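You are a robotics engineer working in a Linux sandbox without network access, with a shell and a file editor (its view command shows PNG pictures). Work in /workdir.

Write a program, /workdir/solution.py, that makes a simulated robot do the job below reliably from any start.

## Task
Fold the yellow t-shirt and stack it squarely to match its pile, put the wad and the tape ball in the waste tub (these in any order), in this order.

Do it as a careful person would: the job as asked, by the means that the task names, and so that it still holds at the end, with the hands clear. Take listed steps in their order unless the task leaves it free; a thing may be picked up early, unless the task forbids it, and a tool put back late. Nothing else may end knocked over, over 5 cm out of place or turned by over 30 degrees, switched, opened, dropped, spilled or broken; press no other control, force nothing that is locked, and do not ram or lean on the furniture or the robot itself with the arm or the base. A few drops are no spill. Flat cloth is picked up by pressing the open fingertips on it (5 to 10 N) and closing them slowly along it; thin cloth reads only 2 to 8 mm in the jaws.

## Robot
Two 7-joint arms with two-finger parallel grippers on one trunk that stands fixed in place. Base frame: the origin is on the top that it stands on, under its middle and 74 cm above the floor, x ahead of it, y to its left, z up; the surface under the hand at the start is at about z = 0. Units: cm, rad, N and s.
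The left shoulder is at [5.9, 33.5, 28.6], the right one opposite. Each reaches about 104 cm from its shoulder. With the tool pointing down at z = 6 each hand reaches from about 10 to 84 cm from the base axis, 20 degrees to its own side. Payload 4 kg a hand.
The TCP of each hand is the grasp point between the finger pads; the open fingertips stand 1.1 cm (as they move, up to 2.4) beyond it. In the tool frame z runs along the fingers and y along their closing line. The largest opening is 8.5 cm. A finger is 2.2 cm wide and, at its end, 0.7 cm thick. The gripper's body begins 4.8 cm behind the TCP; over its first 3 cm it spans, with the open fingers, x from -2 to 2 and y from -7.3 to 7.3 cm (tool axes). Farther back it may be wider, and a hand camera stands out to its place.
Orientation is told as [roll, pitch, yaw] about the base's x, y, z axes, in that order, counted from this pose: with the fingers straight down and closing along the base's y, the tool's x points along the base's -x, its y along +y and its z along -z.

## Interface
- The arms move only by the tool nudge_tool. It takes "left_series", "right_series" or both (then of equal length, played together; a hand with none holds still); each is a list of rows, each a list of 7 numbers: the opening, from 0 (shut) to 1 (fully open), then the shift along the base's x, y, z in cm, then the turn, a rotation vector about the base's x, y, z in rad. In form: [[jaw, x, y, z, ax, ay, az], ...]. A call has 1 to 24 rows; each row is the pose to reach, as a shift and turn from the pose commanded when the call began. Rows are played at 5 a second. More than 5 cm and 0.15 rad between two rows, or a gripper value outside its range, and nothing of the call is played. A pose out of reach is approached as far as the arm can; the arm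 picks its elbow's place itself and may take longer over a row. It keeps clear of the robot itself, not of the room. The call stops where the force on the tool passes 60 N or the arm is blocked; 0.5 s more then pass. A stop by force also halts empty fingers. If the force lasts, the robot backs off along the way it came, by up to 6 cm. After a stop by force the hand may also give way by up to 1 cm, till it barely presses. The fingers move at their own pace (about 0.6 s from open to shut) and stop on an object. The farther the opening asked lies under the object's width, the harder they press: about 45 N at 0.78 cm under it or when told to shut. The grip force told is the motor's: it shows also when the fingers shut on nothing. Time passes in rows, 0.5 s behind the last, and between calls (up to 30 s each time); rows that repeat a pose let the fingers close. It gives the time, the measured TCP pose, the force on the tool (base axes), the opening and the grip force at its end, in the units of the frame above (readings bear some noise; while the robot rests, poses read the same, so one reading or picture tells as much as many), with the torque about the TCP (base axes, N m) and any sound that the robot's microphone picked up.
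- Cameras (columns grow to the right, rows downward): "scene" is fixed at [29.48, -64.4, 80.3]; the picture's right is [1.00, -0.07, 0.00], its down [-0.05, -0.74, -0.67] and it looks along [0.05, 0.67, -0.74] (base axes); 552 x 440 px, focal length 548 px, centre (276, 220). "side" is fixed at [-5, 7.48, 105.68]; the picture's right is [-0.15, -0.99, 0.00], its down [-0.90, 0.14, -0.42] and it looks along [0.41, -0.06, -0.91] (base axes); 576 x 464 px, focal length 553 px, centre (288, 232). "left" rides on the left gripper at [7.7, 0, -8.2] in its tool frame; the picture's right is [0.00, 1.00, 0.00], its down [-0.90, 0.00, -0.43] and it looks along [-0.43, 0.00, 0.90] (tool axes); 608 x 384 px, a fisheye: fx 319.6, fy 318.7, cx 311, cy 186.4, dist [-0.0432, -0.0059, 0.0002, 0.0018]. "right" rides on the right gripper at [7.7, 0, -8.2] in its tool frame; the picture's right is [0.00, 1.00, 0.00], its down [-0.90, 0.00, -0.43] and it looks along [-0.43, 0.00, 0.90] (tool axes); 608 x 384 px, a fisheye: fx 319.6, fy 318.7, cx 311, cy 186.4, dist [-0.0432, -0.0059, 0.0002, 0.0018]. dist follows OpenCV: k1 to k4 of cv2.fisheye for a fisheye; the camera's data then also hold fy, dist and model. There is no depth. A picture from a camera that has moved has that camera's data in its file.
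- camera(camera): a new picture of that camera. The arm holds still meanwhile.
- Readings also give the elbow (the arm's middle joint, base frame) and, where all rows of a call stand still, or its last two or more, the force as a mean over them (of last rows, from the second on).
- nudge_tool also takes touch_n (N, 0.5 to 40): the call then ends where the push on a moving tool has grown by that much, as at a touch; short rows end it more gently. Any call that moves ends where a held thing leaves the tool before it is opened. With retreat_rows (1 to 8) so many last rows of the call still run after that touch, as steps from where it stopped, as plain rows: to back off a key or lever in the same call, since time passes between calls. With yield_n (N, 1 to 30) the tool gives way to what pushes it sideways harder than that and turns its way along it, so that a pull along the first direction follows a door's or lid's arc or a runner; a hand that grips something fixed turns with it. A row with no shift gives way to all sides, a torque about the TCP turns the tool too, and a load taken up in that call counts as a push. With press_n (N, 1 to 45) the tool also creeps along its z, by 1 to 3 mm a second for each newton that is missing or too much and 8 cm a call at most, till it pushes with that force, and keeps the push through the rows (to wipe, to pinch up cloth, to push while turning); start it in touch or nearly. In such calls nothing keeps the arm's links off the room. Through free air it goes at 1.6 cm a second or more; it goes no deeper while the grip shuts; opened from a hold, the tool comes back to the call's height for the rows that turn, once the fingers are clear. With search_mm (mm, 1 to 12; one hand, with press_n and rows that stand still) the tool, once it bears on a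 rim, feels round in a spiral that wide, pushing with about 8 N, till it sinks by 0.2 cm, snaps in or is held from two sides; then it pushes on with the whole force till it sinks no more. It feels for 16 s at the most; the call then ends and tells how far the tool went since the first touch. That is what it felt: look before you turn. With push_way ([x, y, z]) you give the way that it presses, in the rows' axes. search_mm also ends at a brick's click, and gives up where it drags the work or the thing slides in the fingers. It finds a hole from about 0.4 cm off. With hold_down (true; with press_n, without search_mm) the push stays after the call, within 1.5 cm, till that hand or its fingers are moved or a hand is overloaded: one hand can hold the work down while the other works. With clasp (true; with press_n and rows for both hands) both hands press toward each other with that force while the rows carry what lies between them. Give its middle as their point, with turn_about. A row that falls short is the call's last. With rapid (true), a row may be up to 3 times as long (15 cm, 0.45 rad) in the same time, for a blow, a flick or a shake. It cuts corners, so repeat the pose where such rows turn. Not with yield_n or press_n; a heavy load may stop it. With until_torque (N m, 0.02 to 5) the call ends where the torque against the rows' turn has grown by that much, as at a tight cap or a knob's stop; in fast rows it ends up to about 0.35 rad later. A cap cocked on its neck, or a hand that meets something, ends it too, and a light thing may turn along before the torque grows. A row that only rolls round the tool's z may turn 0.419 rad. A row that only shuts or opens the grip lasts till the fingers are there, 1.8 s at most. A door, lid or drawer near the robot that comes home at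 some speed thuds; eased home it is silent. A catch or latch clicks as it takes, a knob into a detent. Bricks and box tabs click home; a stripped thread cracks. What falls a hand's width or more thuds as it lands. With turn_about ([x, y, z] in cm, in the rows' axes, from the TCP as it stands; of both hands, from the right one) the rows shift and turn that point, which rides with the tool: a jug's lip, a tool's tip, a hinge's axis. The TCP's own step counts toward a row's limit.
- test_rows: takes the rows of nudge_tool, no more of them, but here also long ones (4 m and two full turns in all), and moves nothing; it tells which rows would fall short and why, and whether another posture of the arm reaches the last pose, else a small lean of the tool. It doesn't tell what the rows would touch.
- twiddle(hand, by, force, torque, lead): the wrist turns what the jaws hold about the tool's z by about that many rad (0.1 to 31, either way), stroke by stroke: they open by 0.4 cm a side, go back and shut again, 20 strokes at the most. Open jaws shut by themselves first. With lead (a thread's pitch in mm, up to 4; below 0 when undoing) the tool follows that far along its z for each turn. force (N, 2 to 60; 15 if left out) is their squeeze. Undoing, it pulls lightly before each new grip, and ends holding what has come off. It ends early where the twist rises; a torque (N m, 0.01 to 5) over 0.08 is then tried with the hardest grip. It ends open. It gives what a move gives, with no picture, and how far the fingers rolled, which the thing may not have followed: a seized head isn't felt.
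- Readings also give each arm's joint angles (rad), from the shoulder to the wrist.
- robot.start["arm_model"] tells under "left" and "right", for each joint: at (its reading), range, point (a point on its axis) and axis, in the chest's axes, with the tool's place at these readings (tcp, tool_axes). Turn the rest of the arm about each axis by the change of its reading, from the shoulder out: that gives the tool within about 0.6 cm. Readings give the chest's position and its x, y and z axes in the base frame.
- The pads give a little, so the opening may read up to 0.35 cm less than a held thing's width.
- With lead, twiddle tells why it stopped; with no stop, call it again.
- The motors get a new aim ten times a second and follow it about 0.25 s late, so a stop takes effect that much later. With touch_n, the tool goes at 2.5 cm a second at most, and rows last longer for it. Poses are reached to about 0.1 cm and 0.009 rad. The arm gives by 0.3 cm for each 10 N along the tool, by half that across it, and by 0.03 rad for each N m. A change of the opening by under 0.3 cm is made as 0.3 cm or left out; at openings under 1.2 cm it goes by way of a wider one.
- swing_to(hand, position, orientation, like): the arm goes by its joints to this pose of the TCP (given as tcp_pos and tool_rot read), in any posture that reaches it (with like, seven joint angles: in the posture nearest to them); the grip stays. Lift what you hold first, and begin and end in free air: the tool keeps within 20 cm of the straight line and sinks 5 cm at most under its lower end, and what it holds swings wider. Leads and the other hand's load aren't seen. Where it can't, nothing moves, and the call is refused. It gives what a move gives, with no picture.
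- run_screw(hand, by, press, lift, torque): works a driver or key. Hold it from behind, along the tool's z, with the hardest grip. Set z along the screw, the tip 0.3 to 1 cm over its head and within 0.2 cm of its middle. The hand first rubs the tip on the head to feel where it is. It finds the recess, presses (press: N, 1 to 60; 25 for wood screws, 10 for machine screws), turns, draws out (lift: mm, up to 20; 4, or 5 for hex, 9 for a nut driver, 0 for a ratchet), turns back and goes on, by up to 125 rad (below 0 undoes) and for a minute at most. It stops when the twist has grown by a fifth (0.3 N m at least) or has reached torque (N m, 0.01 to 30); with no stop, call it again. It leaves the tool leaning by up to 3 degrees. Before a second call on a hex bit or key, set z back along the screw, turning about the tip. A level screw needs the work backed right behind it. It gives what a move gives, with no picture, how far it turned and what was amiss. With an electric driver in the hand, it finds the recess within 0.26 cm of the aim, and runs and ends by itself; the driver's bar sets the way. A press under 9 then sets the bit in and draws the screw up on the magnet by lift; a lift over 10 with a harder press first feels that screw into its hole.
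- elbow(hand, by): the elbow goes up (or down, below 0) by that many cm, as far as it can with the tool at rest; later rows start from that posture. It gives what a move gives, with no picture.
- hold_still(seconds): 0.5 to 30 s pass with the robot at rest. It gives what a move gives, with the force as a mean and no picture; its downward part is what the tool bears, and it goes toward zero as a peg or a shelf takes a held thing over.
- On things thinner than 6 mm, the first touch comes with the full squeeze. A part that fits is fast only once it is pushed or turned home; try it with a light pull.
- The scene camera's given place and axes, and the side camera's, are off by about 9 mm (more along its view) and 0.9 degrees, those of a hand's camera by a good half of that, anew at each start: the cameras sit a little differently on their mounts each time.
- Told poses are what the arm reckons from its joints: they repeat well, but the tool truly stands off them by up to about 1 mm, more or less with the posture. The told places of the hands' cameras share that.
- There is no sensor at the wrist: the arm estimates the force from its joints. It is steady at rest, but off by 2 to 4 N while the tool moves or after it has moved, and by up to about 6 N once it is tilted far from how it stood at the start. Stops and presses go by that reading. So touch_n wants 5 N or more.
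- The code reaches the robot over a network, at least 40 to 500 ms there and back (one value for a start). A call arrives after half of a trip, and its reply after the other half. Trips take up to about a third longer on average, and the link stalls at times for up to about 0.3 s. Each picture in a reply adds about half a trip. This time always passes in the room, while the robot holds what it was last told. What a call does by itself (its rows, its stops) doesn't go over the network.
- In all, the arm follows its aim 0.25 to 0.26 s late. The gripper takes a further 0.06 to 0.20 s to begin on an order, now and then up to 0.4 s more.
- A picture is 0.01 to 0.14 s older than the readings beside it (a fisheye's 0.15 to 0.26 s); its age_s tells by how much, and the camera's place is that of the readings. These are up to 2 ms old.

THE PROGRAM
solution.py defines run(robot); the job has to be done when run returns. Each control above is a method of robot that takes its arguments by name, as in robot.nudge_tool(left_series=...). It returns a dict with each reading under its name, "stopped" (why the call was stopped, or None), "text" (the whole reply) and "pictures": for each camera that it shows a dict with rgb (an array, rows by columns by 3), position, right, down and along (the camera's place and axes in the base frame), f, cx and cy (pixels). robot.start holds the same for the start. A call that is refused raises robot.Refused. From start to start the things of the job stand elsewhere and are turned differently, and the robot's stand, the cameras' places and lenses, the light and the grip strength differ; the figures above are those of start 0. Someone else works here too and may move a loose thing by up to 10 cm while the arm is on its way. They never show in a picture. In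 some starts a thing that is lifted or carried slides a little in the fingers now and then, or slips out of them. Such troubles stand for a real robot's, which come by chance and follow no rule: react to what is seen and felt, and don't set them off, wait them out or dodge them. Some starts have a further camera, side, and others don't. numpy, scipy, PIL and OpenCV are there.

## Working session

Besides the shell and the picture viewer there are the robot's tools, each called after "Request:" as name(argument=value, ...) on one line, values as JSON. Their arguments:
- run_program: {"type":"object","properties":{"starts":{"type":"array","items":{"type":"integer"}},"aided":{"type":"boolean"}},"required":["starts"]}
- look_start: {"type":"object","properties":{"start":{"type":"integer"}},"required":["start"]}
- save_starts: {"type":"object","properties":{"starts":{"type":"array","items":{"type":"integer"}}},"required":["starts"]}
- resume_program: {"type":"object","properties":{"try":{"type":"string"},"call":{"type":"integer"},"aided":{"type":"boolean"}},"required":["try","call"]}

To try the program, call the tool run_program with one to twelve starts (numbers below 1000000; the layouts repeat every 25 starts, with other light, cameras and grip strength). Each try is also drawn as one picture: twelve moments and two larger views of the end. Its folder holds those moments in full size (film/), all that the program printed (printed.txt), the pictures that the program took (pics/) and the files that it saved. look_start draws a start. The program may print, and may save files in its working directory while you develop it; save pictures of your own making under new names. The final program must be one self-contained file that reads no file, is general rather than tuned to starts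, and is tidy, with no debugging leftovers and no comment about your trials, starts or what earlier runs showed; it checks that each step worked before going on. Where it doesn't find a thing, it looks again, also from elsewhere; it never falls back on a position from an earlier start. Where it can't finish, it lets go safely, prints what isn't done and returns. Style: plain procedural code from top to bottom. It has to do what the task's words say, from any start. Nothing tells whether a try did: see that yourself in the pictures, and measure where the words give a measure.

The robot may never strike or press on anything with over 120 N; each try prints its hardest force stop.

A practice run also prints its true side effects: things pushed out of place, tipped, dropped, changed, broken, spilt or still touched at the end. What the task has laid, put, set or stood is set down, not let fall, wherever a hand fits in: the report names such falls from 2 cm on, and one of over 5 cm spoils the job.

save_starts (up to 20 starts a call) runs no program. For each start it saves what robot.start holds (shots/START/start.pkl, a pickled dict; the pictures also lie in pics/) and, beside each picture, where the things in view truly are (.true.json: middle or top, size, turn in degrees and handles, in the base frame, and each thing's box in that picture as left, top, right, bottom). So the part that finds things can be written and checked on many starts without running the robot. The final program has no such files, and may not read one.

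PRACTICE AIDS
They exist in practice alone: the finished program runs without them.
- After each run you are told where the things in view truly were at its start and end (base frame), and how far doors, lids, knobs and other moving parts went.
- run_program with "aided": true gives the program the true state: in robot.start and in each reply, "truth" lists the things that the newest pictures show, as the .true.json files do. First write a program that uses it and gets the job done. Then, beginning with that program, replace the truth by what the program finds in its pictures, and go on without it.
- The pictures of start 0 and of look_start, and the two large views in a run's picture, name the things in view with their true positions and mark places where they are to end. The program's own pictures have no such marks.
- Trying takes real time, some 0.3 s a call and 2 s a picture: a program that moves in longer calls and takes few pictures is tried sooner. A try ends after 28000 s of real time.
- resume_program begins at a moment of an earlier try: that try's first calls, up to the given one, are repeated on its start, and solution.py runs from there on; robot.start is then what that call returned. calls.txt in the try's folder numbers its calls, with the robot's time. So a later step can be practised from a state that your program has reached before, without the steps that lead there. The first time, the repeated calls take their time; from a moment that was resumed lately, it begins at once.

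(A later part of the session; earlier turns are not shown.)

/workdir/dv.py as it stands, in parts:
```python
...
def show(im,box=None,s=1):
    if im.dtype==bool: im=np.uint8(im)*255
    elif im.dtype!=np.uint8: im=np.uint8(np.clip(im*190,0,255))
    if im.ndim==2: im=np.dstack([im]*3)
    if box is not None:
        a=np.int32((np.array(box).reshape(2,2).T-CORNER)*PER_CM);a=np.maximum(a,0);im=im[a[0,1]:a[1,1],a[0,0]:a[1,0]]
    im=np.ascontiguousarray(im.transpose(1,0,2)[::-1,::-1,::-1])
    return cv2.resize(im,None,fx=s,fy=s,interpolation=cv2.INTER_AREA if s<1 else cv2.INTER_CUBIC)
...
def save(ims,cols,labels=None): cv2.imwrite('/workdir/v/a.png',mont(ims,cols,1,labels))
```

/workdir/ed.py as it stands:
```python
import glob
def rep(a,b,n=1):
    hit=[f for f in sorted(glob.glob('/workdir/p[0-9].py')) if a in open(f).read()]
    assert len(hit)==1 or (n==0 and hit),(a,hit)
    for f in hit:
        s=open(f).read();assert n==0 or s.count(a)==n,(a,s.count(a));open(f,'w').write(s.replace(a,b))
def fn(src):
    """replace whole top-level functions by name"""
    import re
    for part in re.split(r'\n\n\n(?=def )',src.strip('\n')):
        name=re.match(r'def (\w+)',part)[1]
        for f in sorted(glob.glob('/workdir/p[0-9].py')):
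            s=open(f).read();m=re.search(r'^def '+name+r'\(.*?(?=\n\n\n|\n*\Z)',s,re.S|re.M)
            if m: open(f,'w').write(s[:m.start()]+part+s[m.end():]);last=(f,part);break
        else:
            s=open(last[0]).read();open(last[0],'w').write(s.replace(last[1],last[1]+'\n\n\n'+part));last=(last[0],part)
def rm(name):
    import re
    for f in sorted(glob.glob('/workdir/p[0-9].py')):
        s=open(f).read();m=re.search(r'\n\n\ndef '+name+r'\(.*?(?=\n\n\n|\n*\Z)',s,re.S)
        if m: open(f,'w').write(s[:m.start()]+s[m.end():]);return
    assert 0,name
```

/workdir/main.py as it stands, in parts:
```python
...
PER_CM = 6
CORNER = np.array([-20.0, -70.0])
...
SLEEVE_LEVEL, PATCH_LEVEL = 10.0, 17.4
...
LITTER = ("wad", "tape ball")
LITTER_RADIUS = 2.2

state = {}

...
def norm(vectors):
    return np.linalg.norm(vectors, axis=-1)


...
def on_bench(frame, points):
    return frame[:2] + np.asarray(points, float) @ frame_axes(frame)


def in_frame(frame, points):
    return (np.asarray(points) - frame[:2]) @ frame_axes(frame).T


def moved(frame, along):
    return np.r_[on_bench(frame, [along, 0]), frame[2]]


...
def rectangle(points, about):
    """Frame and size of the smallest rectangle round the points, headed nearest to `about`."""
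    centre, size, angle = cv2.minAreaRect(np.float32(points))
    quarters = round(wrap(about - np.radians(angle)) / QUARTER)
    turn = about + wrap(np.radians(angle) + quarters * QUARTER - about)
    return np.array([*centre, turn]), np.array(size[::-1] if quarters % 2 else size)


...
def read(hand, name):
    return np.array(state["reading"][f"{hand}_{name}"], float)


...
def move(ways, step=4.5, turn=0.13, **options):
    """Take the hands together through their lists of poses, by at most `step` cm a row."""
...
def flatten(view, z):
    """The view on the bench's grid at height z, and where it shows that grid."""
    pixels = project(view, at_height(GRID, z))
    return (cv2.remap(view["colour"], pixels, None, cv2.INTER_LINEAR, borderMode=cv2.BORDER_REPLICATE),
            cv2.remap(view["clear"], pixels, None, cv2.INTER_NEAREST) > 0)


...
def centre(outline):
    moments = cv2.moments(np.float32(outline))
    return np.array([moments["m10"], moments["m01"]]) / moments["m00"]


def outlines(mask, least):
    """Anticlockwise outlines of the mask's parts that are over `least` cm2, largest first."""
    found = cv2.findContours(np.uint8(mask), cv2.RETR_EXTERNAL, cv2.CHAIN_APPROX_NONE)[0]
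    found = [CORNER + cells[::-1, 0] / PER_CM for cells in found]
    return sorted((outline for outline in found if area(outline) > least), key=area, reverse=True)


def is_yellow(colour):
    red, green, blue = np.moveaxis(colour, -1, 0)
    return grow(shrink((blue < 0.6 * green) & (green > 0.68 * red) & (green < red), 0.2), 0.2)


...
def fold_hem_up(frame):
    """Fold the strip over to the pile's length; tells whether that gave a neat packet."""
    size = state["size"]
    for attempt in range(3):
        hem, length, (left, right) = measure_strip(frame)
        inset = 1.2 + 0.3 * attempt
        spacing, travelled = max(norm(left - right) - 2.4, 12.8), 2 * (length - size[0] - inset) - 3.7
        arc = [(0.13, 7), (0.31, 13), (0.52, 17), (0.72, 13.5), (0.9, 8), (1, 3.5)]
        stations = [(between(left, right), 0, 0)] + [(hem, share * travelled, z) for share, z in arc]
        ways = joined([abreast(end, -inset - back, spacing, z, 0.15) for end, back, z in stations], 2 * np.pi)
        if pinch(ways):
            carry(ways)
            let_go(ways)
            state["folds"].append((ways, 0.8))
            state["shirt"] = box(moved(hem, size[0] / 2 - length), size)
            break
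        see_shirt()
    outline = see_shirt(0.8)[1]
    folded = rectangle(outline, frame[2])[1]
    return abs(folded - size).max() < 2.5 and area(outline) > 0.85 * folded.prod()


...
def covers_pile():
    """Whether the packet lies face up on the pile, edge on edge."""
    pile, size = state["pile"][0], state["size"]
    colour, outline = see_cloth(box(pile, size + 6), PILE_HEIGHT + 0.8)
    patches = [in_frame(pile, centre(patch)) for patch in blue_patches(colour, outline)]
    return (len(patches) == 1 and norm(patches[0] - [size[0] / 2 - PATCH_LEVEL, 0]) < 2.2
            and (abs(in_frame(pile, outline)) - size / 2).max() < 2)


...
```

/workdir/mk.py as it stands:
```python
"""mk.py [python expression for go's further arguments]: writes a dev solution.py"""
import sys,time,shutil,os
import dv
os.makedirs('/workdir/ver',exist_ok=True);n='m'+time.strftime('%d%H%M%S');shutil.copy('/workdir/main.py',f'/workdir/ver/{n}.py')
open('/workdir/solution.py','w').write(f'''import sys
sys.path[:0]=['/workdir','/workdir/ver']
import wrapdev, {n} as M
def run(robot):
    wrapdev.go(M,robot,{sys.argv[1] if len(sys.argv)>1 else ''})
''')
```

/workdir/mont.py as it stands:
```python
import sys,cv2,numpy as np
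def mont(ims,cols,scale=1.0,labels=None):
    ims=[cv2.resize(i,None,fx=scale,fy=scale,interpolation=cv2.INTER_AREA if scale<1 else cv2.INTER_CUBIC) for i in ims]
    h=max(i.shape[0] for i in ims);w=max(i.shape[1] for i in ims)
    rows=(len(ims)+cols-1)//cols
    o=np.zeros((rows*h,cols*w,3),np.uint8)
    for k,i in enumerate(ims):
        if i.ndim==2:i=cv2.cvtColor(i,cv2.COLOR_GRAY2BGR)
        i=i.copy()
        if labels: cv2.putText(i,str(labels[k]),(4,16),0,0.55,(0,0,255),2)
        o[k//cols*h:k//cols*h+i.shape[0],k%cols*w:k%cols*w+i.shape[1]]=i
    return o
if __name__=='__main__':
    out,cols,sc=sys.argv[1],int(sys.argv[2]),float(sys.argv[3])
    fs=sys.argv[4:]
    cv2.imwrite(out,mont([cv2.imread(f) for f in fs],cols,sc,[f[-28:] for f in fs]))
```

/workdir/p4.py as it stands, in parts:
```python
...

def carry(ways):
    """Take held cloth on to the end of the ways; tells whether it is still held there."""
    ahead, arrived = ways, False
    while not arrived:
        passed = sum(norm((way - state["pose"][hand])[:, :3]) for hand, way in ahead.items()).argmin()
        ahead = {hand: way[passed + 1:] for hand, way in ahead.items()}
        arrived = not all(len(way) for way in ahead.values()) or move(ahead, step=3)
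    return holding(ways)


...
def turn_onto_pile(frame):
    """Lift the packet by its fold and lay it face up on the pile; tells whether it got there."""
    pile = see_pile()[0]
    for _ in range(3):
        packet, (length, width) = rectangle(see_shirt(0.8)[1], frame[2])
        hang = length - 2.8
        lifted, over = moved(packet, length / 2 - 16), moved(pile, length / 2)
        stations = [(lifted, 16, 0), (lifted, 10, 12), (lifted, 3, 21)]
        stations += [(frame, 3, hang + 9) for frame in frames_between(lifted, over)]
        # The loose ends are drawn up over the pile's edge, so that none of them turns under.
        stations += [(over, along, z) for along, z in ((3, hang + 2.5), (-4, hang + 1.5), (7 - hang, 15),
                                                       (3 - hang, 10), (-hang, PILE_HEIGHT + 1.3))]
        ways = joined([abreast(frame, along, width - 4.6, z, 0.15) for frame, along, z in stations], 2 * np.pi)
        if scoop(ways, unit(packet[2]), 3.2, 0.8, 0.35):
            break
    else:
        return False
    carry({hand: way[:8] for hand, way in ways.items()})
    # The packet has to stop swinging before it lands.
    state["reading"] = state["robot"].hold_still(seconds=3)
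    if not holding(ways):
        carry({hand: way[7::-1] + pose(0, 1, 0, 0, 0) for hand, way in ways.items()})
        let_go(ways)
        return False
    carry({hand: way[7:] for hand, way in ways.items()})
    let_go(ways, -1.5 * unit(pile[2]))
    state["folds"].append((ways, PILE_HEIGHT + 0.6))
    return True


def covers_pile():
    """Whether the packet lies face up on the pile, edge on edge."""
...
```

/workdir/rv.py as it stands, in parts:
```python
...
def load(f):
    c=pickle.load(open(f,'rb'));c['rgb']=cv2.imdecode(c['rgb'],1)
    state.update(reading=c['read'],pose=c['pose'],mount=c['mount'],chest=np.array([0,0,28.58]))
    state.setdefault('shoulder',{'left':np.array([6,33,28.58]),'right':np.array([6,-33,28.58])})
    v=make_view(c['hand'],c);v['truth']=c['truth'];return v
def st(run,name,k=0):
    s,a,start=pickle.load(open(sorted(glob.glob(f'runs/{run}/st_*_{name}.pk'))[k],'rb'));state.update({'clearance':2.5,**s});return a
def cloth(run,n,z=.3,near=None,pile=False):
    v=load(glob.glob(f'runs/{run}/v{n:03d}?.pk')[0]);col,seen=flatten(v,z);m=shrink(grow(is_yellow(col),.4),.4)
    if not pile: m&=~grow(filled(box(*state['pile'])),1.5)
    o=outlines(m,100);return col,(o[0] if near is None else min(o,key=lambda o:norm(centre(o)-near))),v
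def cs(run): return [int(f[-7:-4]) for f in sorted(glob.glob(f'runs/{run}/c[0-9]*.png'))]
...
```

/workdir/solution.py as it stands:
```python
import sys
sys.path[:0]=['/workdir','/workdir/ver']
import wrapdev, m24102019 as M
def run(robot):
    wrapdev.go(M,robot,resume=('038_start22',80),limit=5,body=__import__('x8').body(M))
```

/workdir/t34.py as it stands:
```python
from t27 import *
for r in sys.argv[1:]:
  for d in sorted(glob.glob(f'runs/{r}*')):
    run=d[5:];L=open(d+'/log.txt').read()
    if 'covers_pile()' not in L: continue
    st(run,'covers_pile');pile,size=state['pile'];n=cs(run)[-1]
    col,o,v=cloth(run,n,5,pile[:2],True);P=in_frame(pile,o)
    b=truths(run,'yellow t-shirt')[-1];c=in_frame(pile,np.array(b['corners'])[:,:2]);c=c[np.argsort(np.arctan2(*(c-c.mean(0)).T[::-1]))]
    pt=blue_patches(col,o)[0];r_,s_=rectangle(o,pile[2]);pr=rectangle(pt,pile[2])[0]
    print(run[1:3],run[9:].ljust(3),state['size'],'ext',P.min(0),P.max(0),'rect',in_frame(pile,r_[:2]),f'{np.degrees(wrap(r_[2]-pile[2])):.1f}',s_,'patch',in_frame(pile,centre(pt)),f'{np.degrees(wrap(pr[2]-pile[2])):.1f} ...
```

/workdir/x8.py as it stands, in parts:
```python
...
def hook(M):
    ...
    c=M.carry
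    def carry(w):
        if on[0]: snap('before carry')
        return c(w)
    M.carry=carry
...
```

```bash
cd /workdir; tail -n 22 runs/041_start22/log.txt | cut -c1-220; python t34.py 041
```

```text
    #90 nudge 15 t=377 | [36.2  5.8  3.2] F[5. 2. 5.] w0.8 e[33. 18. 58.] j7 -1.7 | [ 33.5 -10.1   3.1] F[1. 1. 4.] w0.83 e[ 32. -23.  60.] j7 -1.9
scoop<5> -> True #90 wall=99 [0.8, 0.83]
SNAP before carry neck [-18.9   0.4] 0.2 corners [  0.2  -9.9   1.4   0.8   9.6   2.1 -18.    9.3   0.6 -18.1  -9.    0.8]
    #94 nudge 24 t=384 | [33.3 25.6 30.9] F[ 0. -1. -4.] w0.77 e[ 4. 35. 71.] j7 -1.6 | [33.1  9.2 30.9] F[-1. -0. -0.] w0.7 e[ 16. -21.  68.] j7 -2.5
    #95 nudge 8 t=386 | [41.5 43.2 30.8] F[ 4.  0. -1.] w0.7 e[15. 32. 70.] j7 -1.1 | [43.6 26.6 30.8] F[-1.  0. -1.] w0.7 e[26. -7. 55.] j7 -2.4
carry({left,right}) -> True #95 wall=172
    #96 hold_ 0 t=390
SNAP before carry neck [1.6 1.1] 7.6 corners [-3.7 -9.2 11.9  2.  -8.6 17.8  1.2  9.7 11.1 -4.  10.  11.2]
    #100 nudge 18 t=396 | [19.3 40.5  7.8] F[5. 2. 3.] w0.77 e[21. 43. 66.] j7 -0.1 | [21.3 23.9  8. ] F[-1.  1.  1.] w0.77 e[16. -5. 58.] j7 -2.7
carry({left,right}) -> True #100 wall=251
SNAP before release neck [20.1  1.8] 4.2 corners [ -0.2 -10.    5.8  19.7  -7.7   4.6  18.6  10.8   4.4  -0.2   9.8   6. ]
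    #104 nudge 9 t=399 | [17.7 40.5  9.6] F[ 3.  2. -5.] w3.58 e[20. 42. 67.] j7 -0.2 | [19.8 23.6  9.8] F[-0.  0.  0.] w3.58 e[15. -6. 59.] j7 -2.7
    #105 nudge 2 t=400 | [17.7 40.1 17.8] F[ 3.  1. -4.] w3.58 e[ 2. 32. 70.] j7 -0.7 | [19.9 23.6 17.9] F[-0. -0. -0.] w3.58 e[14. -8. 62.] j7 -2.7
SNAP released neck [21.3  2.1] 4.3 corners [-0.5 -8.7  5.8 21.2 -7.6  4.7 19.8 10.9  4.3 -0.5  9.6  5.5]
turn_onto_pile([12.19  2.65 -0.18]) -> True #108 wall=296
> covers_pile at #108
    #109 swing 0 t=413 | [ 44.  -33.   20.4] F[1. 0. 0.] w3.58 e[ 18. -34.  69.] j7 -0.0
    #110 swing 0 t=418 | [28.7 27.2 39.5] F[ 3.  1. -1.] w3.55 e[ 1. 36. 70.] j7 -2.1
    #111 nudge 1 t=419 | [28.7 27.2 39.5] F[ 3.  1. -2.] w8.51 e[ 1. 36. 70.] j7 -2.1 | [ 44.  -33.   20.4] F[1. 0. 1.] w3.58 e[ 18. -34.  69.] j7 -0.0
  cloth #112 rect [29.2 33.9] 9 [23.5 20.4] area 426
covers_pile() -> True #112 wall=321
END wall 321
41 22  [22.5 19.3] ext [-11.1  -9.4] [12.6 11.1] rect [0.7 0.7] 1.6 [23.5 20.4] patch [-6.  1.] 4.1 | true [-10.5  -8.8  11.3  -7.6   9.9  10.9 -10.4   9.6] [11.4  2.1]
```

```bash
cd /workdir && cat > t35.py <<'E'
from t27 import *
ims=[];lab=[]
def crop(col,f,s=12,w=30):
    g=np.dstack(np.meshgrid(np.linspace(w/2,-w/2,w*s),np.linspace(w/2,-w/2,w*s),indexing='ij'))
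    m=np.float32((on_bench(f,g)-CORNER)*PER_CM);im=np.uint8(np.clip(cv2.remap(col,m,None,cv2.INTER_CUBIC)*200,0,255))[...,::-1].copy()
    for k,c in ((0,(0,0,255)),(1.5,(255,0,0))):
        a=np.array([9.45+k,11.45+k]);cv2.rectangle(im,tuple(np.int32((w/2-a)*s).tolist()),tuple(np.int32((w/2+a)*s).tolist()),c,1)
    return im
A=[];B=[]
for r in sys.argv[1:]:
  for d in sorted(glob.glob(f'runs/{r}*' if '_' not in r else f'runs/{r}')):
    run=d[5:];L=open(d+'/log.txt').read()
    if 'covers_pile()' not in L: continue
    fr=st(run,'turn_onto_pile')[0];near=centre(state['shirt']);st(run,'covers_pile');pile,size=state['pile']
    n=[c for c in cs(run) if c<int(re.findall(r'scoop.*#(\d+)',L)[0])][-1]
    col,o,v=cloth(run,n,.8,near);f=rectangle(o,fr[2]+np.pi)[0];A.append(crop(col,f)[:,::-1].copy())
    col,o,v=cloth(run,cs(run)[-1],5,pile[:2],True);B.append(crop(col,moved(pile,.2)));lab.append(run)
save(A+B,len(A),lab*2)
E
python t35.py 038_start62 038_start38 041_start22 035_start22
```

```text
(no output)
```

View /workdir/v/a.png

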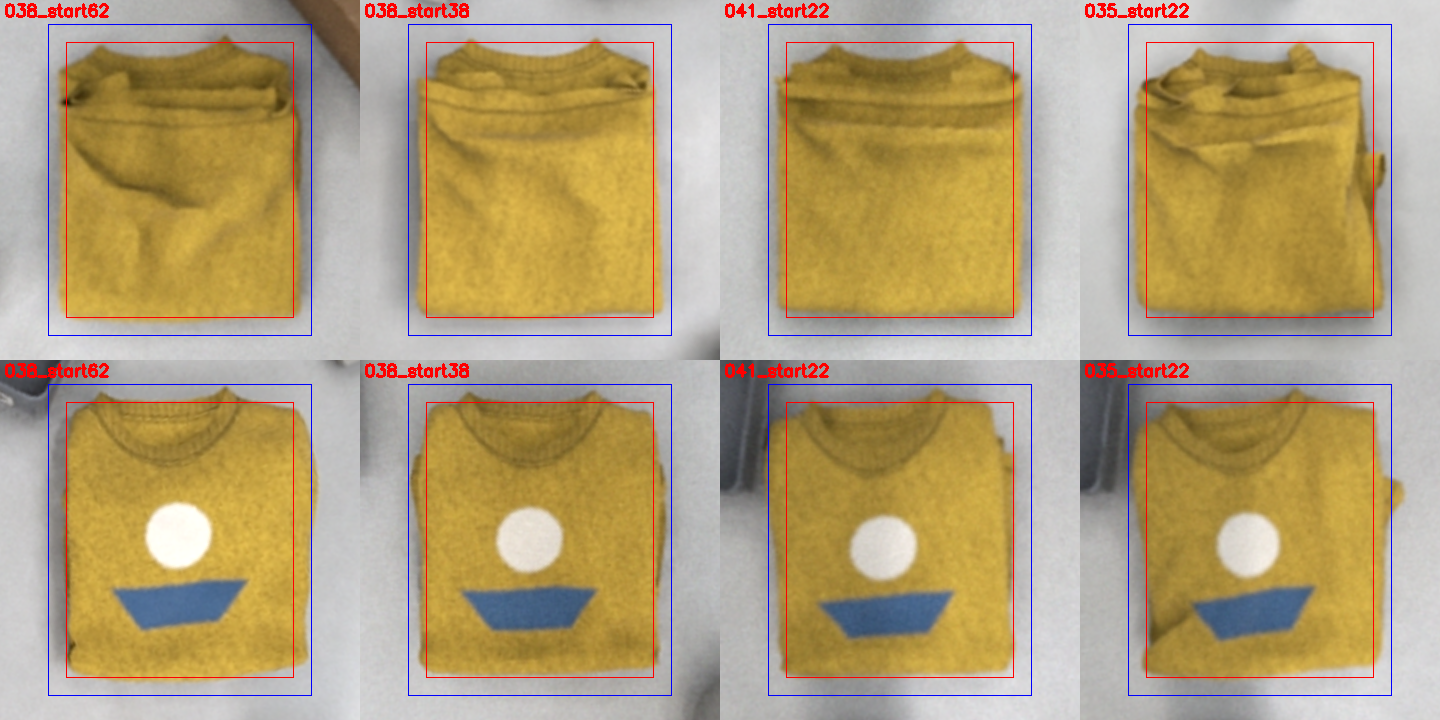

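```bash
cd /workdir && python - <<'E'
from ed import *
rep('def carry(ways):','def carry(ways, step=3):')
rep('or move(ahead, step=3)','or move(ahead, step)')
rep('carry({hand: way[:8] for hand, way in ways.items()})','carry({hand: way[:8] for hand, way in ways.items()}, 1.5)')
rep('carry({hand: way[7:] for hand, way in ways.items()})','carry({hand: way[7:] for hand, way in ways.items()}, 1.5)')
E
sed -i 's/def carry(w):/def carry(w,*a):/; s/return c(w)/return c(w,*a)/' x8.py
python mk.py "resume=('038_start22',80),limit=5,body=__import__('x8').body(M)"
```

```text
(no output)
```

Request:
resume_program(try="038_start22", call=80, aided=true)

```text
start 22: the program ran to its end; ended at 428 s after 34 calls; force stops 0; side effects: none; picture: runs/042_start22/film.png
truly, at the start (base frame, cm): yellow t-shirt middle [34.4, -18.8, 3.2], its own corners (two of the hem, then the upper outer ends) [[26.5, -19.2, 0.1], [33.7, -18.4, 0.1], [39.3, -28.7, 0.1], [28.9, -11.1, 0.1]], the middle of its top edge [42.8, -21.0, 0.5], 21% lying open; wad middle [56.3, 22.1, 1.8], turned 22.0 degrees; waste tub top [38.0, 52.7, 0.4], turned -90.0 degrees; tape ball middle [60.2, 34.3, 1.7], turned -128.0 degrees; folded yellow t-shirt middle [28.7, 33.0, 3.1], turned -83.0 degrees; folded yellow t-shirt middle [28.7, 33.8, 1.0], turned -85.0 degrees; waste tub middle [38.0, 52.7, 3.0], turned -90.0 degrees; returned parcel middle [72.6, -8.0, 3.8], turned -89.0 degrees; returned parcel middle [72.6, 47.0, 5.0], turned -88.0 degrees; returned parcel middle [72.6, 20.0, 3.0], turned -91.0 degrees
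truly, at the end (base frame, cm): yellow t-shirt middle [27.9, 33.5, 5.4], its own corners (two of the hem, then the upper outer ends) [[35.6, 40.9, 4.7], [37.4, 26.5, 5.0], [34.0, 27.4, 6.3], [28.7, 40.6, 5.5]], the middle of its top edge [39.5, 36.4, 4.4], 31% lying open; wad middle [56.3, 22.1, 1.8], turned 22.0 degrees; waste tub top [38.0, 52.7, 0.4], turned -90.0 degrees; tape ball middle [60.2, 34.3, 1.7], turned -128.0 degrees; green shorts middle [30.0, -54.2, 4.0], its own corners (two of the hem, then the upper outer ends) [[35.7, -72.6, 3.3], [37.3, -70.8, 4.2], [45.3, -59.5, 3.3], [45.3, -60.5, 4.3]], the middle of its top edge [46.1, -41.5, 4.9], 33% lying open; folded green shorts middle [32.4, -56.9, 2.4], turned -89.0 degrees; folded green shorts middle [30.4, -57.2, 0.8], turned -91.0 degrees; returned parcel middle [72.6, -35.0, 2.8], turned -88.0 degrees; folded yellow t-shirt middle [28.7, 33.0, 3.1], turned -83.0 degrees; folded yellow t-shirt middle [28.7, 33.8, 1.0], turned -85.0 degrees; returned parcel middle [72.6, -8.0, 3.8], turned -89.0 degrees; returned parcel middle [72.6, -62.0, 5.5], turned -91.0 degrees
```

```bash
cd /workdir; grep SNAP runs/042_start22/log.txt | cut -c1-220; python t34.py 042
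```

```text
SNAP before carry neck [-18.9   0.3] 0.2 corners [  0.3 -10.    1.3   0.8   9.7   2.1 -17.9   9.2   0.6 -18.   -9.2   0.8]
SNAP before carry neck [1.6 1. ] 7.6 corners [-5.8 -8.9 12.3  2.2 -8.8 14.3  1.3  9.4 12.4 -3.8  9.8 10.8]
SNAP before release neck [19.9  1.7] 4.3 corners [-0.  -9.8  5.3 19.7 -8.   5.1 18.6 10.6  4.8 -0.2  9.8  6. ]
SNAP released neck [21.3  1.8] 4.4 corners [ 0.2 -9.2  5.3 21.2 -8.   5.1 19.9 10.6  4.7 -0.6  9.5  5.4]
42 22  [22.5 19.3] ext [-11.1 -10.2] [12.4 10.8] rect [ 0.6 -0. ] 3.5 [23.2 21. ] patch [-6.2  0.9] 3.5 | true [ -9.8  -9.1  11.2  -8.    9.9  10.6 -10.6   9.5] [11.3  1.8]
```

```bash
cd /workdir && python - <<'E'
from ed import *
rep('''    return (len(patches) == 1 and norm(patches[0] - [size[0] / 2 - PATCH_LEVEL, 0]) < 2.2
            and (abs(in_frame(pile, outline)) - size / 2).max() < 2)''','''    return (len(patches) == 1 and abs(patches[0] - [size[0] / 2 - PATCH_LEVEL, 0]).max() < TOLERANCE
            and (abs(in_frame(pile, outline)) - size / 2).max() < TOLERANCE)''')
rep('abs(folded - size).max() < 2.5','abs(folded - size).max() < TOLERANCE')
rep('LITTER_RADIUS = 2.2\n','LITTER_RADIUS = 2.2\nTOLERANCE = 2.5\n')
E
python -c "import dv"; awk 'length>115{print FILENAME": "FNR": "length}' main.py; python -m pyflakes main.py 2>&1 | head; mkdir -p bak/r043 && cp p?.py bak/r043/; cp main.py solution.py; cat fk.sh; ls runs/038_start22/pics | head -8; ls runs/038_start22/pics | wc -l
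```

```text
main.py: 863: 117
main.py: 1254: 124
python3.13: No module named pyflakes
export OMP_NUM_THREADS=1 OPENBLAS_NUM_THREADS=1
python -c 'import dv'; export NOBUILD=1; echo "$@" | tr ' ' '\n' | xargs -P2 -I{} sh -c 'python fake.py {} > /tmp/fk{}.txt 2>&1'; for n in "$@"; do grep -v cpu /tmp/fk$n.txt | sed "s/'//g; s/array//g"; done
000_left.json
000_left.png
000_right.json
000_right.png
000_scene.json
000_scene.png
000_side.json
000_side.png
38
```

Request:
run_program(starts=[201,204,208,216,218,225])

```text
start 201: the program ran to its end; ended at 557 s after 134 calls; force stops 0; side effects: waste tub was pushed out of place; waste tub is still touched; picture: runs/043_start201/film.png
truly, at the start (base frame, cm): yellow t-shirt middle [34.8, 1.6, 3.2], its own corners (two of the hem, then the upper outer ends) [[26.8, 1.8, 0.1], [34.1, 2.0, 0.1], [38.8, -8.7, 0.1], [30.0, 9.7, 0.1]], the middle of its top edge [42.9, -1.4, 0.5], 20% lying open; wad middle [57.2, 33.8, 1.8], turned -113.0 degrees; waste tub top [38.0, 72.7, 0.4], turned -90.0 degrees; tape ball middle [62.6, 46.0, 1.7], turned 3.0 degrees; waste tub middle [38.0, 72.7, 3.0], turned -90.0 degrees; returned parcel middle [72.6, 67.0, 5.0], turned -88.0 degrees; folded yellow t-shirt middle [19.6, 51.5, 3.1], turned -81.0 degrees; folded yellow t-shirt middle [19.6, 52.4, 1.0], turned -83.0 degrees; returned parcel middle [72.6, 40.0, 3.0], turned -91.0 degrees; returned parcel middle [72.6, 12.0, 3.8], turned -89.0 degrees; green shorts middle [30.1, -34.2, 4.0], its own corners (two of the hem, then the upper outer ends) [[35.7, -52.6, 3.3], [37.3, -50.8, 4.2], [45.3, -39.5, 3.3], [45.3, -40.5, 4.3]], the middle of its top edge [46.1, -21.5, 4.9], 33% lying open
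truly, at the end (base frame, cm): yellow t-shirt middle [18.3, 51.7, 5.4], its own corners (two of the hem, then the upper outer ends) [[26.3, 59.1, 4.6], [27.0, 43.2, 5.3], [22.4, 46.9, 5.7], [18.4, 57.8, 5.1]], the middle of its top edge [30.4, 54.2, 4.3], 32% lying open; wad middle [37.5, 70.9, 36.3], turned -63.0 degrees; waste tub top [37.7, 72.5, 34.9], turned -40.0 degrees; tape ball middle [62.6, 46.0, 1.7], turned 3.0 degrees; waste tub middle [37.3, 71.8, 37.3], turned -40.0 degrees; green shorts middle [30.1, -34.2, 4.0], its own corners (two of the hem, then the upper outer ends) [[35.7, -52.6, 3.3], [37.3, -50.8, 4.2], [45.3, -39.5, 3.3], [45.3, -40.5, 4.3]], the middle of its top edge [46.1, -21.5, 4.9], 33% lying open; folded green shorts middle [32.4, -36.9, 2.4], turned -89.0 degrees; folded green shorts middle [30.5, -37.2, 0.8], turned -91.0 degrees; returned parcel middle [72.6, -42.0, 5.5], turned -91.0 degrees; returned parcel middle [72.6, -15.0, 2.8], turned -88.0 degrees
Stopped: the tub is not to be seen.
Not done: the wad is not in the tub; the tape ball is not in the tub.

start 204: the program ran to its end; ended at 610 s after 159 calls; force stops 0; side effects: none; picture: runs/043_start204/film.png
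truly, at the start (base frame, cm): yellow t-shirt middle [42.6, -10.1, 3.2], its own corners (two of the hem, then the upper outer ends) [[34.7, -10.6, 0.1], [41.9, -9.7, 0.1], [47.6, -20.0, 0.1], [37.1, -2.4, 0.1]], the middle of its top edge [51.0, -12.3, 0.5], 21% lying open; wad middle [61.4, 28.4, 1.8], turned 40.0 degrees; waste tub top [38.0, 62.7, 0.4], turned -90.0 degrees; tape ball middle [56.5, 42.0, 1.7], turned 7.0 degrees; waste tub middle [38.0, 62.7, 3.0], turned -90.0 degrees; returned parcel middle [72.6, 57.0, 5.0], turned -88.0 degrees; folded yellow t-shirt middle [28.2, 36.9, 3.1], turned -64.0 degrees; folded yellow t-shirt middle [27.9, 36.9, 1.0], turned -67.0 degrees; returned parcel middle [72.6, 2.0, 3.8], turned -89.0 degrees
truly, at the end (base frame, cm): yellow t-shirt middle [27.1, 36.9, 5.6], its own corners (two of the hem, then the upper outer ends) [[33.9, 46.5, 5.1], [34.3, 36.4, 5.8], [29.8, 32.1, 5.3], [27.6, 42.6, 5.9]], the middle of its top edge [37.5, 42.7, 4.3], 29% lying open; wad middle [41.1, 61.9, 2.2], turned 39.0 degrees; waste tub top [38.1, 62.3, 0.4], turned -91.0 degrees; tape ball middle [34.5, 62.0, 2.1], turned 8.0 degrees; green shorts middle [30.0, -44.2, 4.0], its own corners (two of the hem, then the upper outer ends) [[35.7, -62.6, 3.3], [37.3, -60.8, 4.2], [45.3, -49.5, 3.3], [45.3, -50.5, 4.3]], the middle of its top edge [46.1, -31.5, 4.9], 33% lying open; folded green shorts middle [32.4, -46.9, 2.4], turned -89.0 degrees; waste tub middle [38.1, 62.3, 3.0], turned -91.0 degrees; folded green shorts middle [30.4, -47.2, 0.8], turned -91.0 degrees; folded yellow t-shirt middle [28.2, 36.9, 3.1], turned -64.0 degrees; folded yellow t-shirt middle [27.9, 36.9, 1.0], turned -67.0 degrees; returned parcel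 middle [72.6, -25.0, 2.8], turned -88.0 degrees; returned parcel middle [72.6, -52.0, 5.5], turned -91.0 degrees; returned parcel middle [72.6, 57.0, 5.0], turned -88.0 degrees

start 208: the program ran to its end; ended at 1536 s after 354 calls; force stops 0; side effects: none; picture: runs/043_start208/film.png
truly, at the start (base frame, cm): yellow t-shirt middle [38.6, -34.3, 3.2], its own corners (two of the hem, then the upper outer ends) [[30.8, -35.7, 0.1], [37.9, -34.1, 0.1], [44.6, -43.6, 0.1], [32.2, -27.3, 0.1]], the middle of its top edge [47.2, -35.6, 0.5], 21% lying open; wad middle [47.3, 10.3, 1.8], turned -165.0 degrees; waste tub top [38.0, 37.7, 0.4], turned -90.0 degrees; tape ball middle [59.7, 18.8, 1.7], turned 20.0 degrees; returned parcel middle [72.6, 32.0, 5.0], turned -88.0 degrees; waste tub middle [38.0, 37.7, 3.0], turned -90.0 degrees; returned parcel middle [72.6, 5.0, 3.0], turned -91.0 degrees; folded yellow t-shirt middle [21.4, 11.7, 3.1], turned -105.0 degrees; folded yellow t-shirt middle [21.2, 11.9, 1.0], turned -107.0 degrees; returned parcel middle [72.6, -23.0, 3.8], turned -89.0 degrees
truly, at the end (base frame, cm): yellow t-shirt middle [24.7, -25.5, 1.3], its own corners (two of the hem, then the upper outer ends) [[21.8, -43.0, 1.4], [25.1, -32.0, 0.9], [13.3, -13.1, 2.5], [45.4, -27.3, 1.3]], the middle of its top edge [28.8, -11.9, 0.6], 51% lying open; wad middle [47.3, 10.3, 1.8], turned -165.0 degrees; waste tub top [38.0, 37.7, 0.4], turned -90.0 degrees; tape ball middle [59.7, 18.8, 1.7], turned 20.0 degrees; folded yellow t-shirt middle [21.4, 11.7, 3.1], turned -105.0 degrees; green shorts middle [30.1, -69.2, 4.0], its own corners (two of the hem, then the upper outer ends) [[35.8, -87.6, 3.3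], [37.3, -85.8, 4.2], [45.4, -74.4, 3.3], [45.3, -75.5, 4.3]], the middle of its top edge [46.1, -56.5, 4.9], 33% lying open; folded yellow t-shirt middle [21.2, 11.9, 1.0], turned -107.0 degrees; folded green shorts middle [32.4, -71.9, 2.4], turned -89.0 degrees; folded green shorts middle [30.5, -72.2, 0.8], turned -91.0 degrees
Stopped: the shirt does not come to lie flat.
Not done: the shirt is not neatly on its pile; the wad is not in the tub; the tape ball is not in the tub.

start 216: the program ran to its end; ended at 1498 s after 329 calls; force stops 0; side effects: none; picture: runs/043_start216/film.png
truly, at the start (base frame, cm): yellow t-shirt middle [34.4, -34.2, 3.2], its own corners (two of the hem, then the upper outer ends) [[26.6, -35.2, 0.1], [33.7, -33.9, 0.1], [40.0, -43.8, 0.1], [28.4, -26.9, 0.1]], the middle of its top edge [43.0, -36.0, 0.5], 20% lying open; wad middle [52.4, 2.5, 1.8], turned 148.0 degrees; waste tub top [33.0, 37.7, 0.4], turned -90.0 degrees; tape ball middle [55.0, 20.9, 1.7], turned 157.0 degrees; folded yellow t-shirt middle [27.5, 16.7, 3.1], turned -113.0 degrees; folded yellow t-shirt middle [27.3, 17.6, 1.0], turned -115.0 degrees; returned parcel middle [67.6, -23.0, 3.8], turned -89.0 degrees; waste tub middle [33.0, 37.7, 3.0], turned -90.0 degrees; returned parcel middle [67.6, 5.0, 3.0], turned -91.0 degrees; returned parcel middle [67.6, 32.0, 5.0], turned -88.0 degrees
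truly, at the end (base frame, cm): yellow t-shirt middle [28.6, -20.4, 0.5], its own corners (two of the hem, then the upper outer ends) [[51.6, -23.6, 2.3], [32.8, -41.9, 2.3], [10.9, -21.5, 1.6], [34.0, 1.8, 0.1]], the middle of its top edge [14.4, -7.6, 0.2], 85% lying open; wad middle [52.4, 2.5, 1.8], turned 148.0 degrees; waste tub top [33.0, 37.7, 0.4], turned -90.0 degrees; tape ball middle [55.0, 20.9, 1.7], turned 157.0 degrees; returned parcel middle [67.6, -23.0, 3.8], turned -89.0 degrees; green shorts middle [25.1, -69.2, 4.0], its own corners (two of the hem, then the upper outer ends) [[30.8, -87.6, 3.3], [32.3, -85.8, 4.2], [40.4, -74.4, 3.3], [40.3, -75.5, 4.3]], the middle of its top edge [41.1, -56.5, 4.9], 33% lying open; folded green shorts middle [27.4, -71.9, 2.4], turned -89.0 degrees; folded green shorts middle [25.5, -72.2, 0.8], turned -91.0 degrees; returned parcel middle [67.6, 5.0, 3.0], turned -91.0 degrees; returned parcel middle [67.6, -50.0, 2.8], turned -88.0 degrees
Stopped: the shirt does not come to lie flat.
Not done: the shirt is not neatly on its pile; the wad is not in the tub; the tape ball is not in the tub.

start 218: the program ran to its end; ended at 677 s after 178 calls; force stops 0; side effects: none; picture: runs/043_start218/film.png
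truly, at the start (base frame, cm): yellow t-shirt middle [9.1, -13.4, 3.2], its own corners (two of the hem, then the upper outer ends) [[3.3, -8.0, 0.1], [8.9, -12.7, 0.1], [5.2, -23.8, 0.1], [11.0, -4.2, 0.1]], the middle of its top edge [13.2, -21.1, 0.5], 20% lying open; wad middle [47.8, 20.5, 1.8], turned 116.0 degrees; waste tub top [57.1, 38.7, 0.4], turned -135.0 degrees; tape ball middle [58.5, 10.4, 1.7], turned -163.0 degrees; returned parcel middle [58.4, -8.9, 3.0], turned -136.0 degrees; returned parcel middle [38.6, -28.7, 3.8], turned -134.0 degrees; folded yellow t-shirt middle [30.6, 34.5, 3.1], turned -118.0 degrees; folded yellow t-shirt middle [31.0, 35.2, 1.0], turned -120.0 degrees; waste tub middle [57.1, 38.7, 3.0], turned -135.0 degrees
truly, at the end (base frame, cm): yellow t-shirt middle [30.1, 34.5, 5.6], its own corners (two of the hem, then the upper outer ends) [[40.7, 35.2, 4.7], [32.3, 25.6, 5.5], [31.9, 27.9, 6.0], [37.8, 38.4, 5.3]], the middle of its top edge [40.8, 28.7, 3.8], 30% lying open; wad middle [58.2, 35.8, 2.2], turned 117.0 degrees; waste tub top [56.6, 38.1, 0.4], turned -136.0 degrees; tape ball middle [53.7, 40.8, 2.1], turned -168.0 degrees; returned parcel middle [38.6, -28.7, 3.8], turned -134.0 degrees; waste tub middle [56.6, 38.1, 3.0], turned -136.0 degrees; returned parcel middle [58.4, -8.9, 3.0], turned -136.0 degrees; folded yellow t-shirt middle [30.6, 34.5, 3.1], turned -118.0 degrees; folded yellow t-shirt middle [31.0, 35.2, 1.0], turned -120.0 degrees; returned parcel middle [77.5, 10.2, 5.0], turned -133.0 degrees; returned parcel middle [19.5, -47.8, 2.8], turned -133.0 degrees

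start 225: the program ran to its end; ended at 1303 s after 307 calls; force stops 0; side effects: none; picture: runs/043_start225/film.png
truly, at the start (base frame, cm): yellow t-shirt middle [31.3, -27.7, 3.2], its own corners (two of the hem, then the upper outer ends) [[23.4, -28.6, 0.1], [30.6, -27.4, 0.1], [36.9, -37.2, 0.1], [25.3, -20.4, 0.1]], the middle of its top edge [39.8, -29.4, 0.5], 20% lying open; wad middle [47.7, 5.3, 1.8], turned 180.0 degrees; waste tub top [33.0, 42.7, 0.4], turned -90.0 degrees; tape ball middle [47.2, 31.3, 1.7], turned 174.0 degrees; folded yellow t-shirt middle [25.5, 18.2, 3.1], turned -92.0 degrees; folded yellow t-shirt middle [25.3, 18.3, 1.0], turned -95.0 degrees; waste tub middle [33.0, 42.7, 3.0], turned -90.0 degrees; returned parcel middle [67.6, 10.0, 3.0], turned -91.0 degrees; returned parcel middle [67.6, 37.0, 5.0], turned -88.0 degrees; returned parcel middle [67.6, -18.0, 3.8], turned -89.0 degrees
truly, at the end (base frame, cm): yellow t-shirt middle [30.6, -14.9, 0.7], its own corners (two of the hem, then the upper outer ends) [[34.7, -37.7, 0.9], [50.1, -20.0, 0.9], [29.9, 1.5, 1.4], [16.7, -20.9, 0.8]], the middle of its top edge [20.7, 0.6, 0.4], 76% lying open; wad middle [47.7, 5.3, 1.8], turned 180.0 degrees; waste tub top [33.0, 42.7, 0.4], turned -90.0 degrees; tape ball middle [47.2, 31.3, 1.7], turned 174.0 degrees; returned parcel middle [67.6, -18.0, 3.8], turned -89.0 degrees; green shorts middle [25.0, -64.2, 4.0], its own corners (two of the hem, then the upper outer ends) [[30.7, -82.6, 3.3], [32.3, -80.8, 4.2], [40.3, -69.4, 3.3], [40.3, -70.5, 4.3]], the middle of its top edge [41.1, -51.5, 4.9], 33% lying open; folded green shorts middle [27.4, -66.9, 2.4], turned -89.0 degrees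; folded green shorts middle [25.4, -67.2, 0.8], turned -91.0 degrees; returned parcel middle [67.6, -45.0, 2.8], turned -88.0 degrees; returned parcel middle [67.6, 10.0, 3.0], turned -91.0 degrees
Stopped: the shirt does not come to lie flat.
Not done: the shirt is not neatly on its pile; the wad is not in the tub; the tape ball is not in the tub.
```

```bash
cd /workdir; ls runs/043_start216/pics | grep png | tr '\n' ' '; cat runs/043_start216/pics/$(ls runs/043_start216/pics | grep json | tail -1); cat > pm.py <<'E'
"""pm.py run [first] [count]: flattened hand pictures of a run without the dev wrapper"""
from dv import *
import json
def pic(f,z=.3):
    c=json.load(open(f[:-3]+'json'));rgb=np.float32(cv2.imread(f)[...,::-1])
    pale=rgb[rgb.min(2)>.7*rgb.max(2)];w=np.median(pale[pale.sum(1)>=np.median(pale.sum(1))],0)
    state['mount']={'x':np.zeros(6)}
    v={'hand':'x','place':np.array(c['position']),'axes':np.array([c['right'],c['down'],c['along']]),'lens':c,'colour':rgb/w,'clear':np.ones(rgb.shape[:2],np.uint8)}
    col,seen=flatten(v,z);col[~seen]=0;return col,v
def files(run): return [f for f in sorted(glob.glob(f'runs/{run}/pics/*.png')) if ('left' in f or 'right' in f)]
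if __name__=='__main__':
    a=int(sys.argv[2]) if len(sys.argv)>2 else 6;n=int(sys.argv[3]) if len(sys.argv)>3 else 15
    ims=[];lab=[]
    for run in sys.argv[1].split(','):
      for f in files(run)[a:a+n]:
        col,v=pic(f);o=outlines(is_yellow(col),100);c=min((centre(x) for x in o),key=lambda c:norm(c-v['place'][:2])) if o else v['place'][:2]
        im=cv2.getRectSubPix(np.uint8(np.clip(col*190,0,255)),(400,400),tuple(map(float,((c-CORNER)*PER_CM).round())))
        ims.append(show(im,s=.6));lab.append(run[9:]+' '+f.split('/')[-1][:5])
    save(ims,int(sys.argv[4]) if len(sys.argv)>4 else 6,lab)
E
python pm.py 043_start216,043_start208,043_start225 6 12
```

```text
000_left.png 000_right.png 000_scene.png 000_side.png 005_left.png 006_right.png 011_left.png 012_right.png 016_right.png 040_right.png 061_right.png 077_right.png 092_right.png 095_right.png 097_right.png 113_right.png 127_right.png 173_right.png 175_right.png 193_right.png 211_right.png 229_right.png 247_right.png 265_right.png 283_right.png 301_right.png 319_right.png 336_right.png 353_right.png 369_right.png {"position": [31.64, -20.53, 55.96], "right": [0.4393, -0.8984, 0.0011], "down": [-0.8715, -0.4259, 0.2428], "along": [-0.2178, -0.1076, -0.9701], "f": 319.6, "cx": 311.0, "cy": 186.4, "fy": 318.7, "dist": [-0.0432, -0.0059, 0.0002, 0.0018], "model": "fisheye", "age_s": 0.258}
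```

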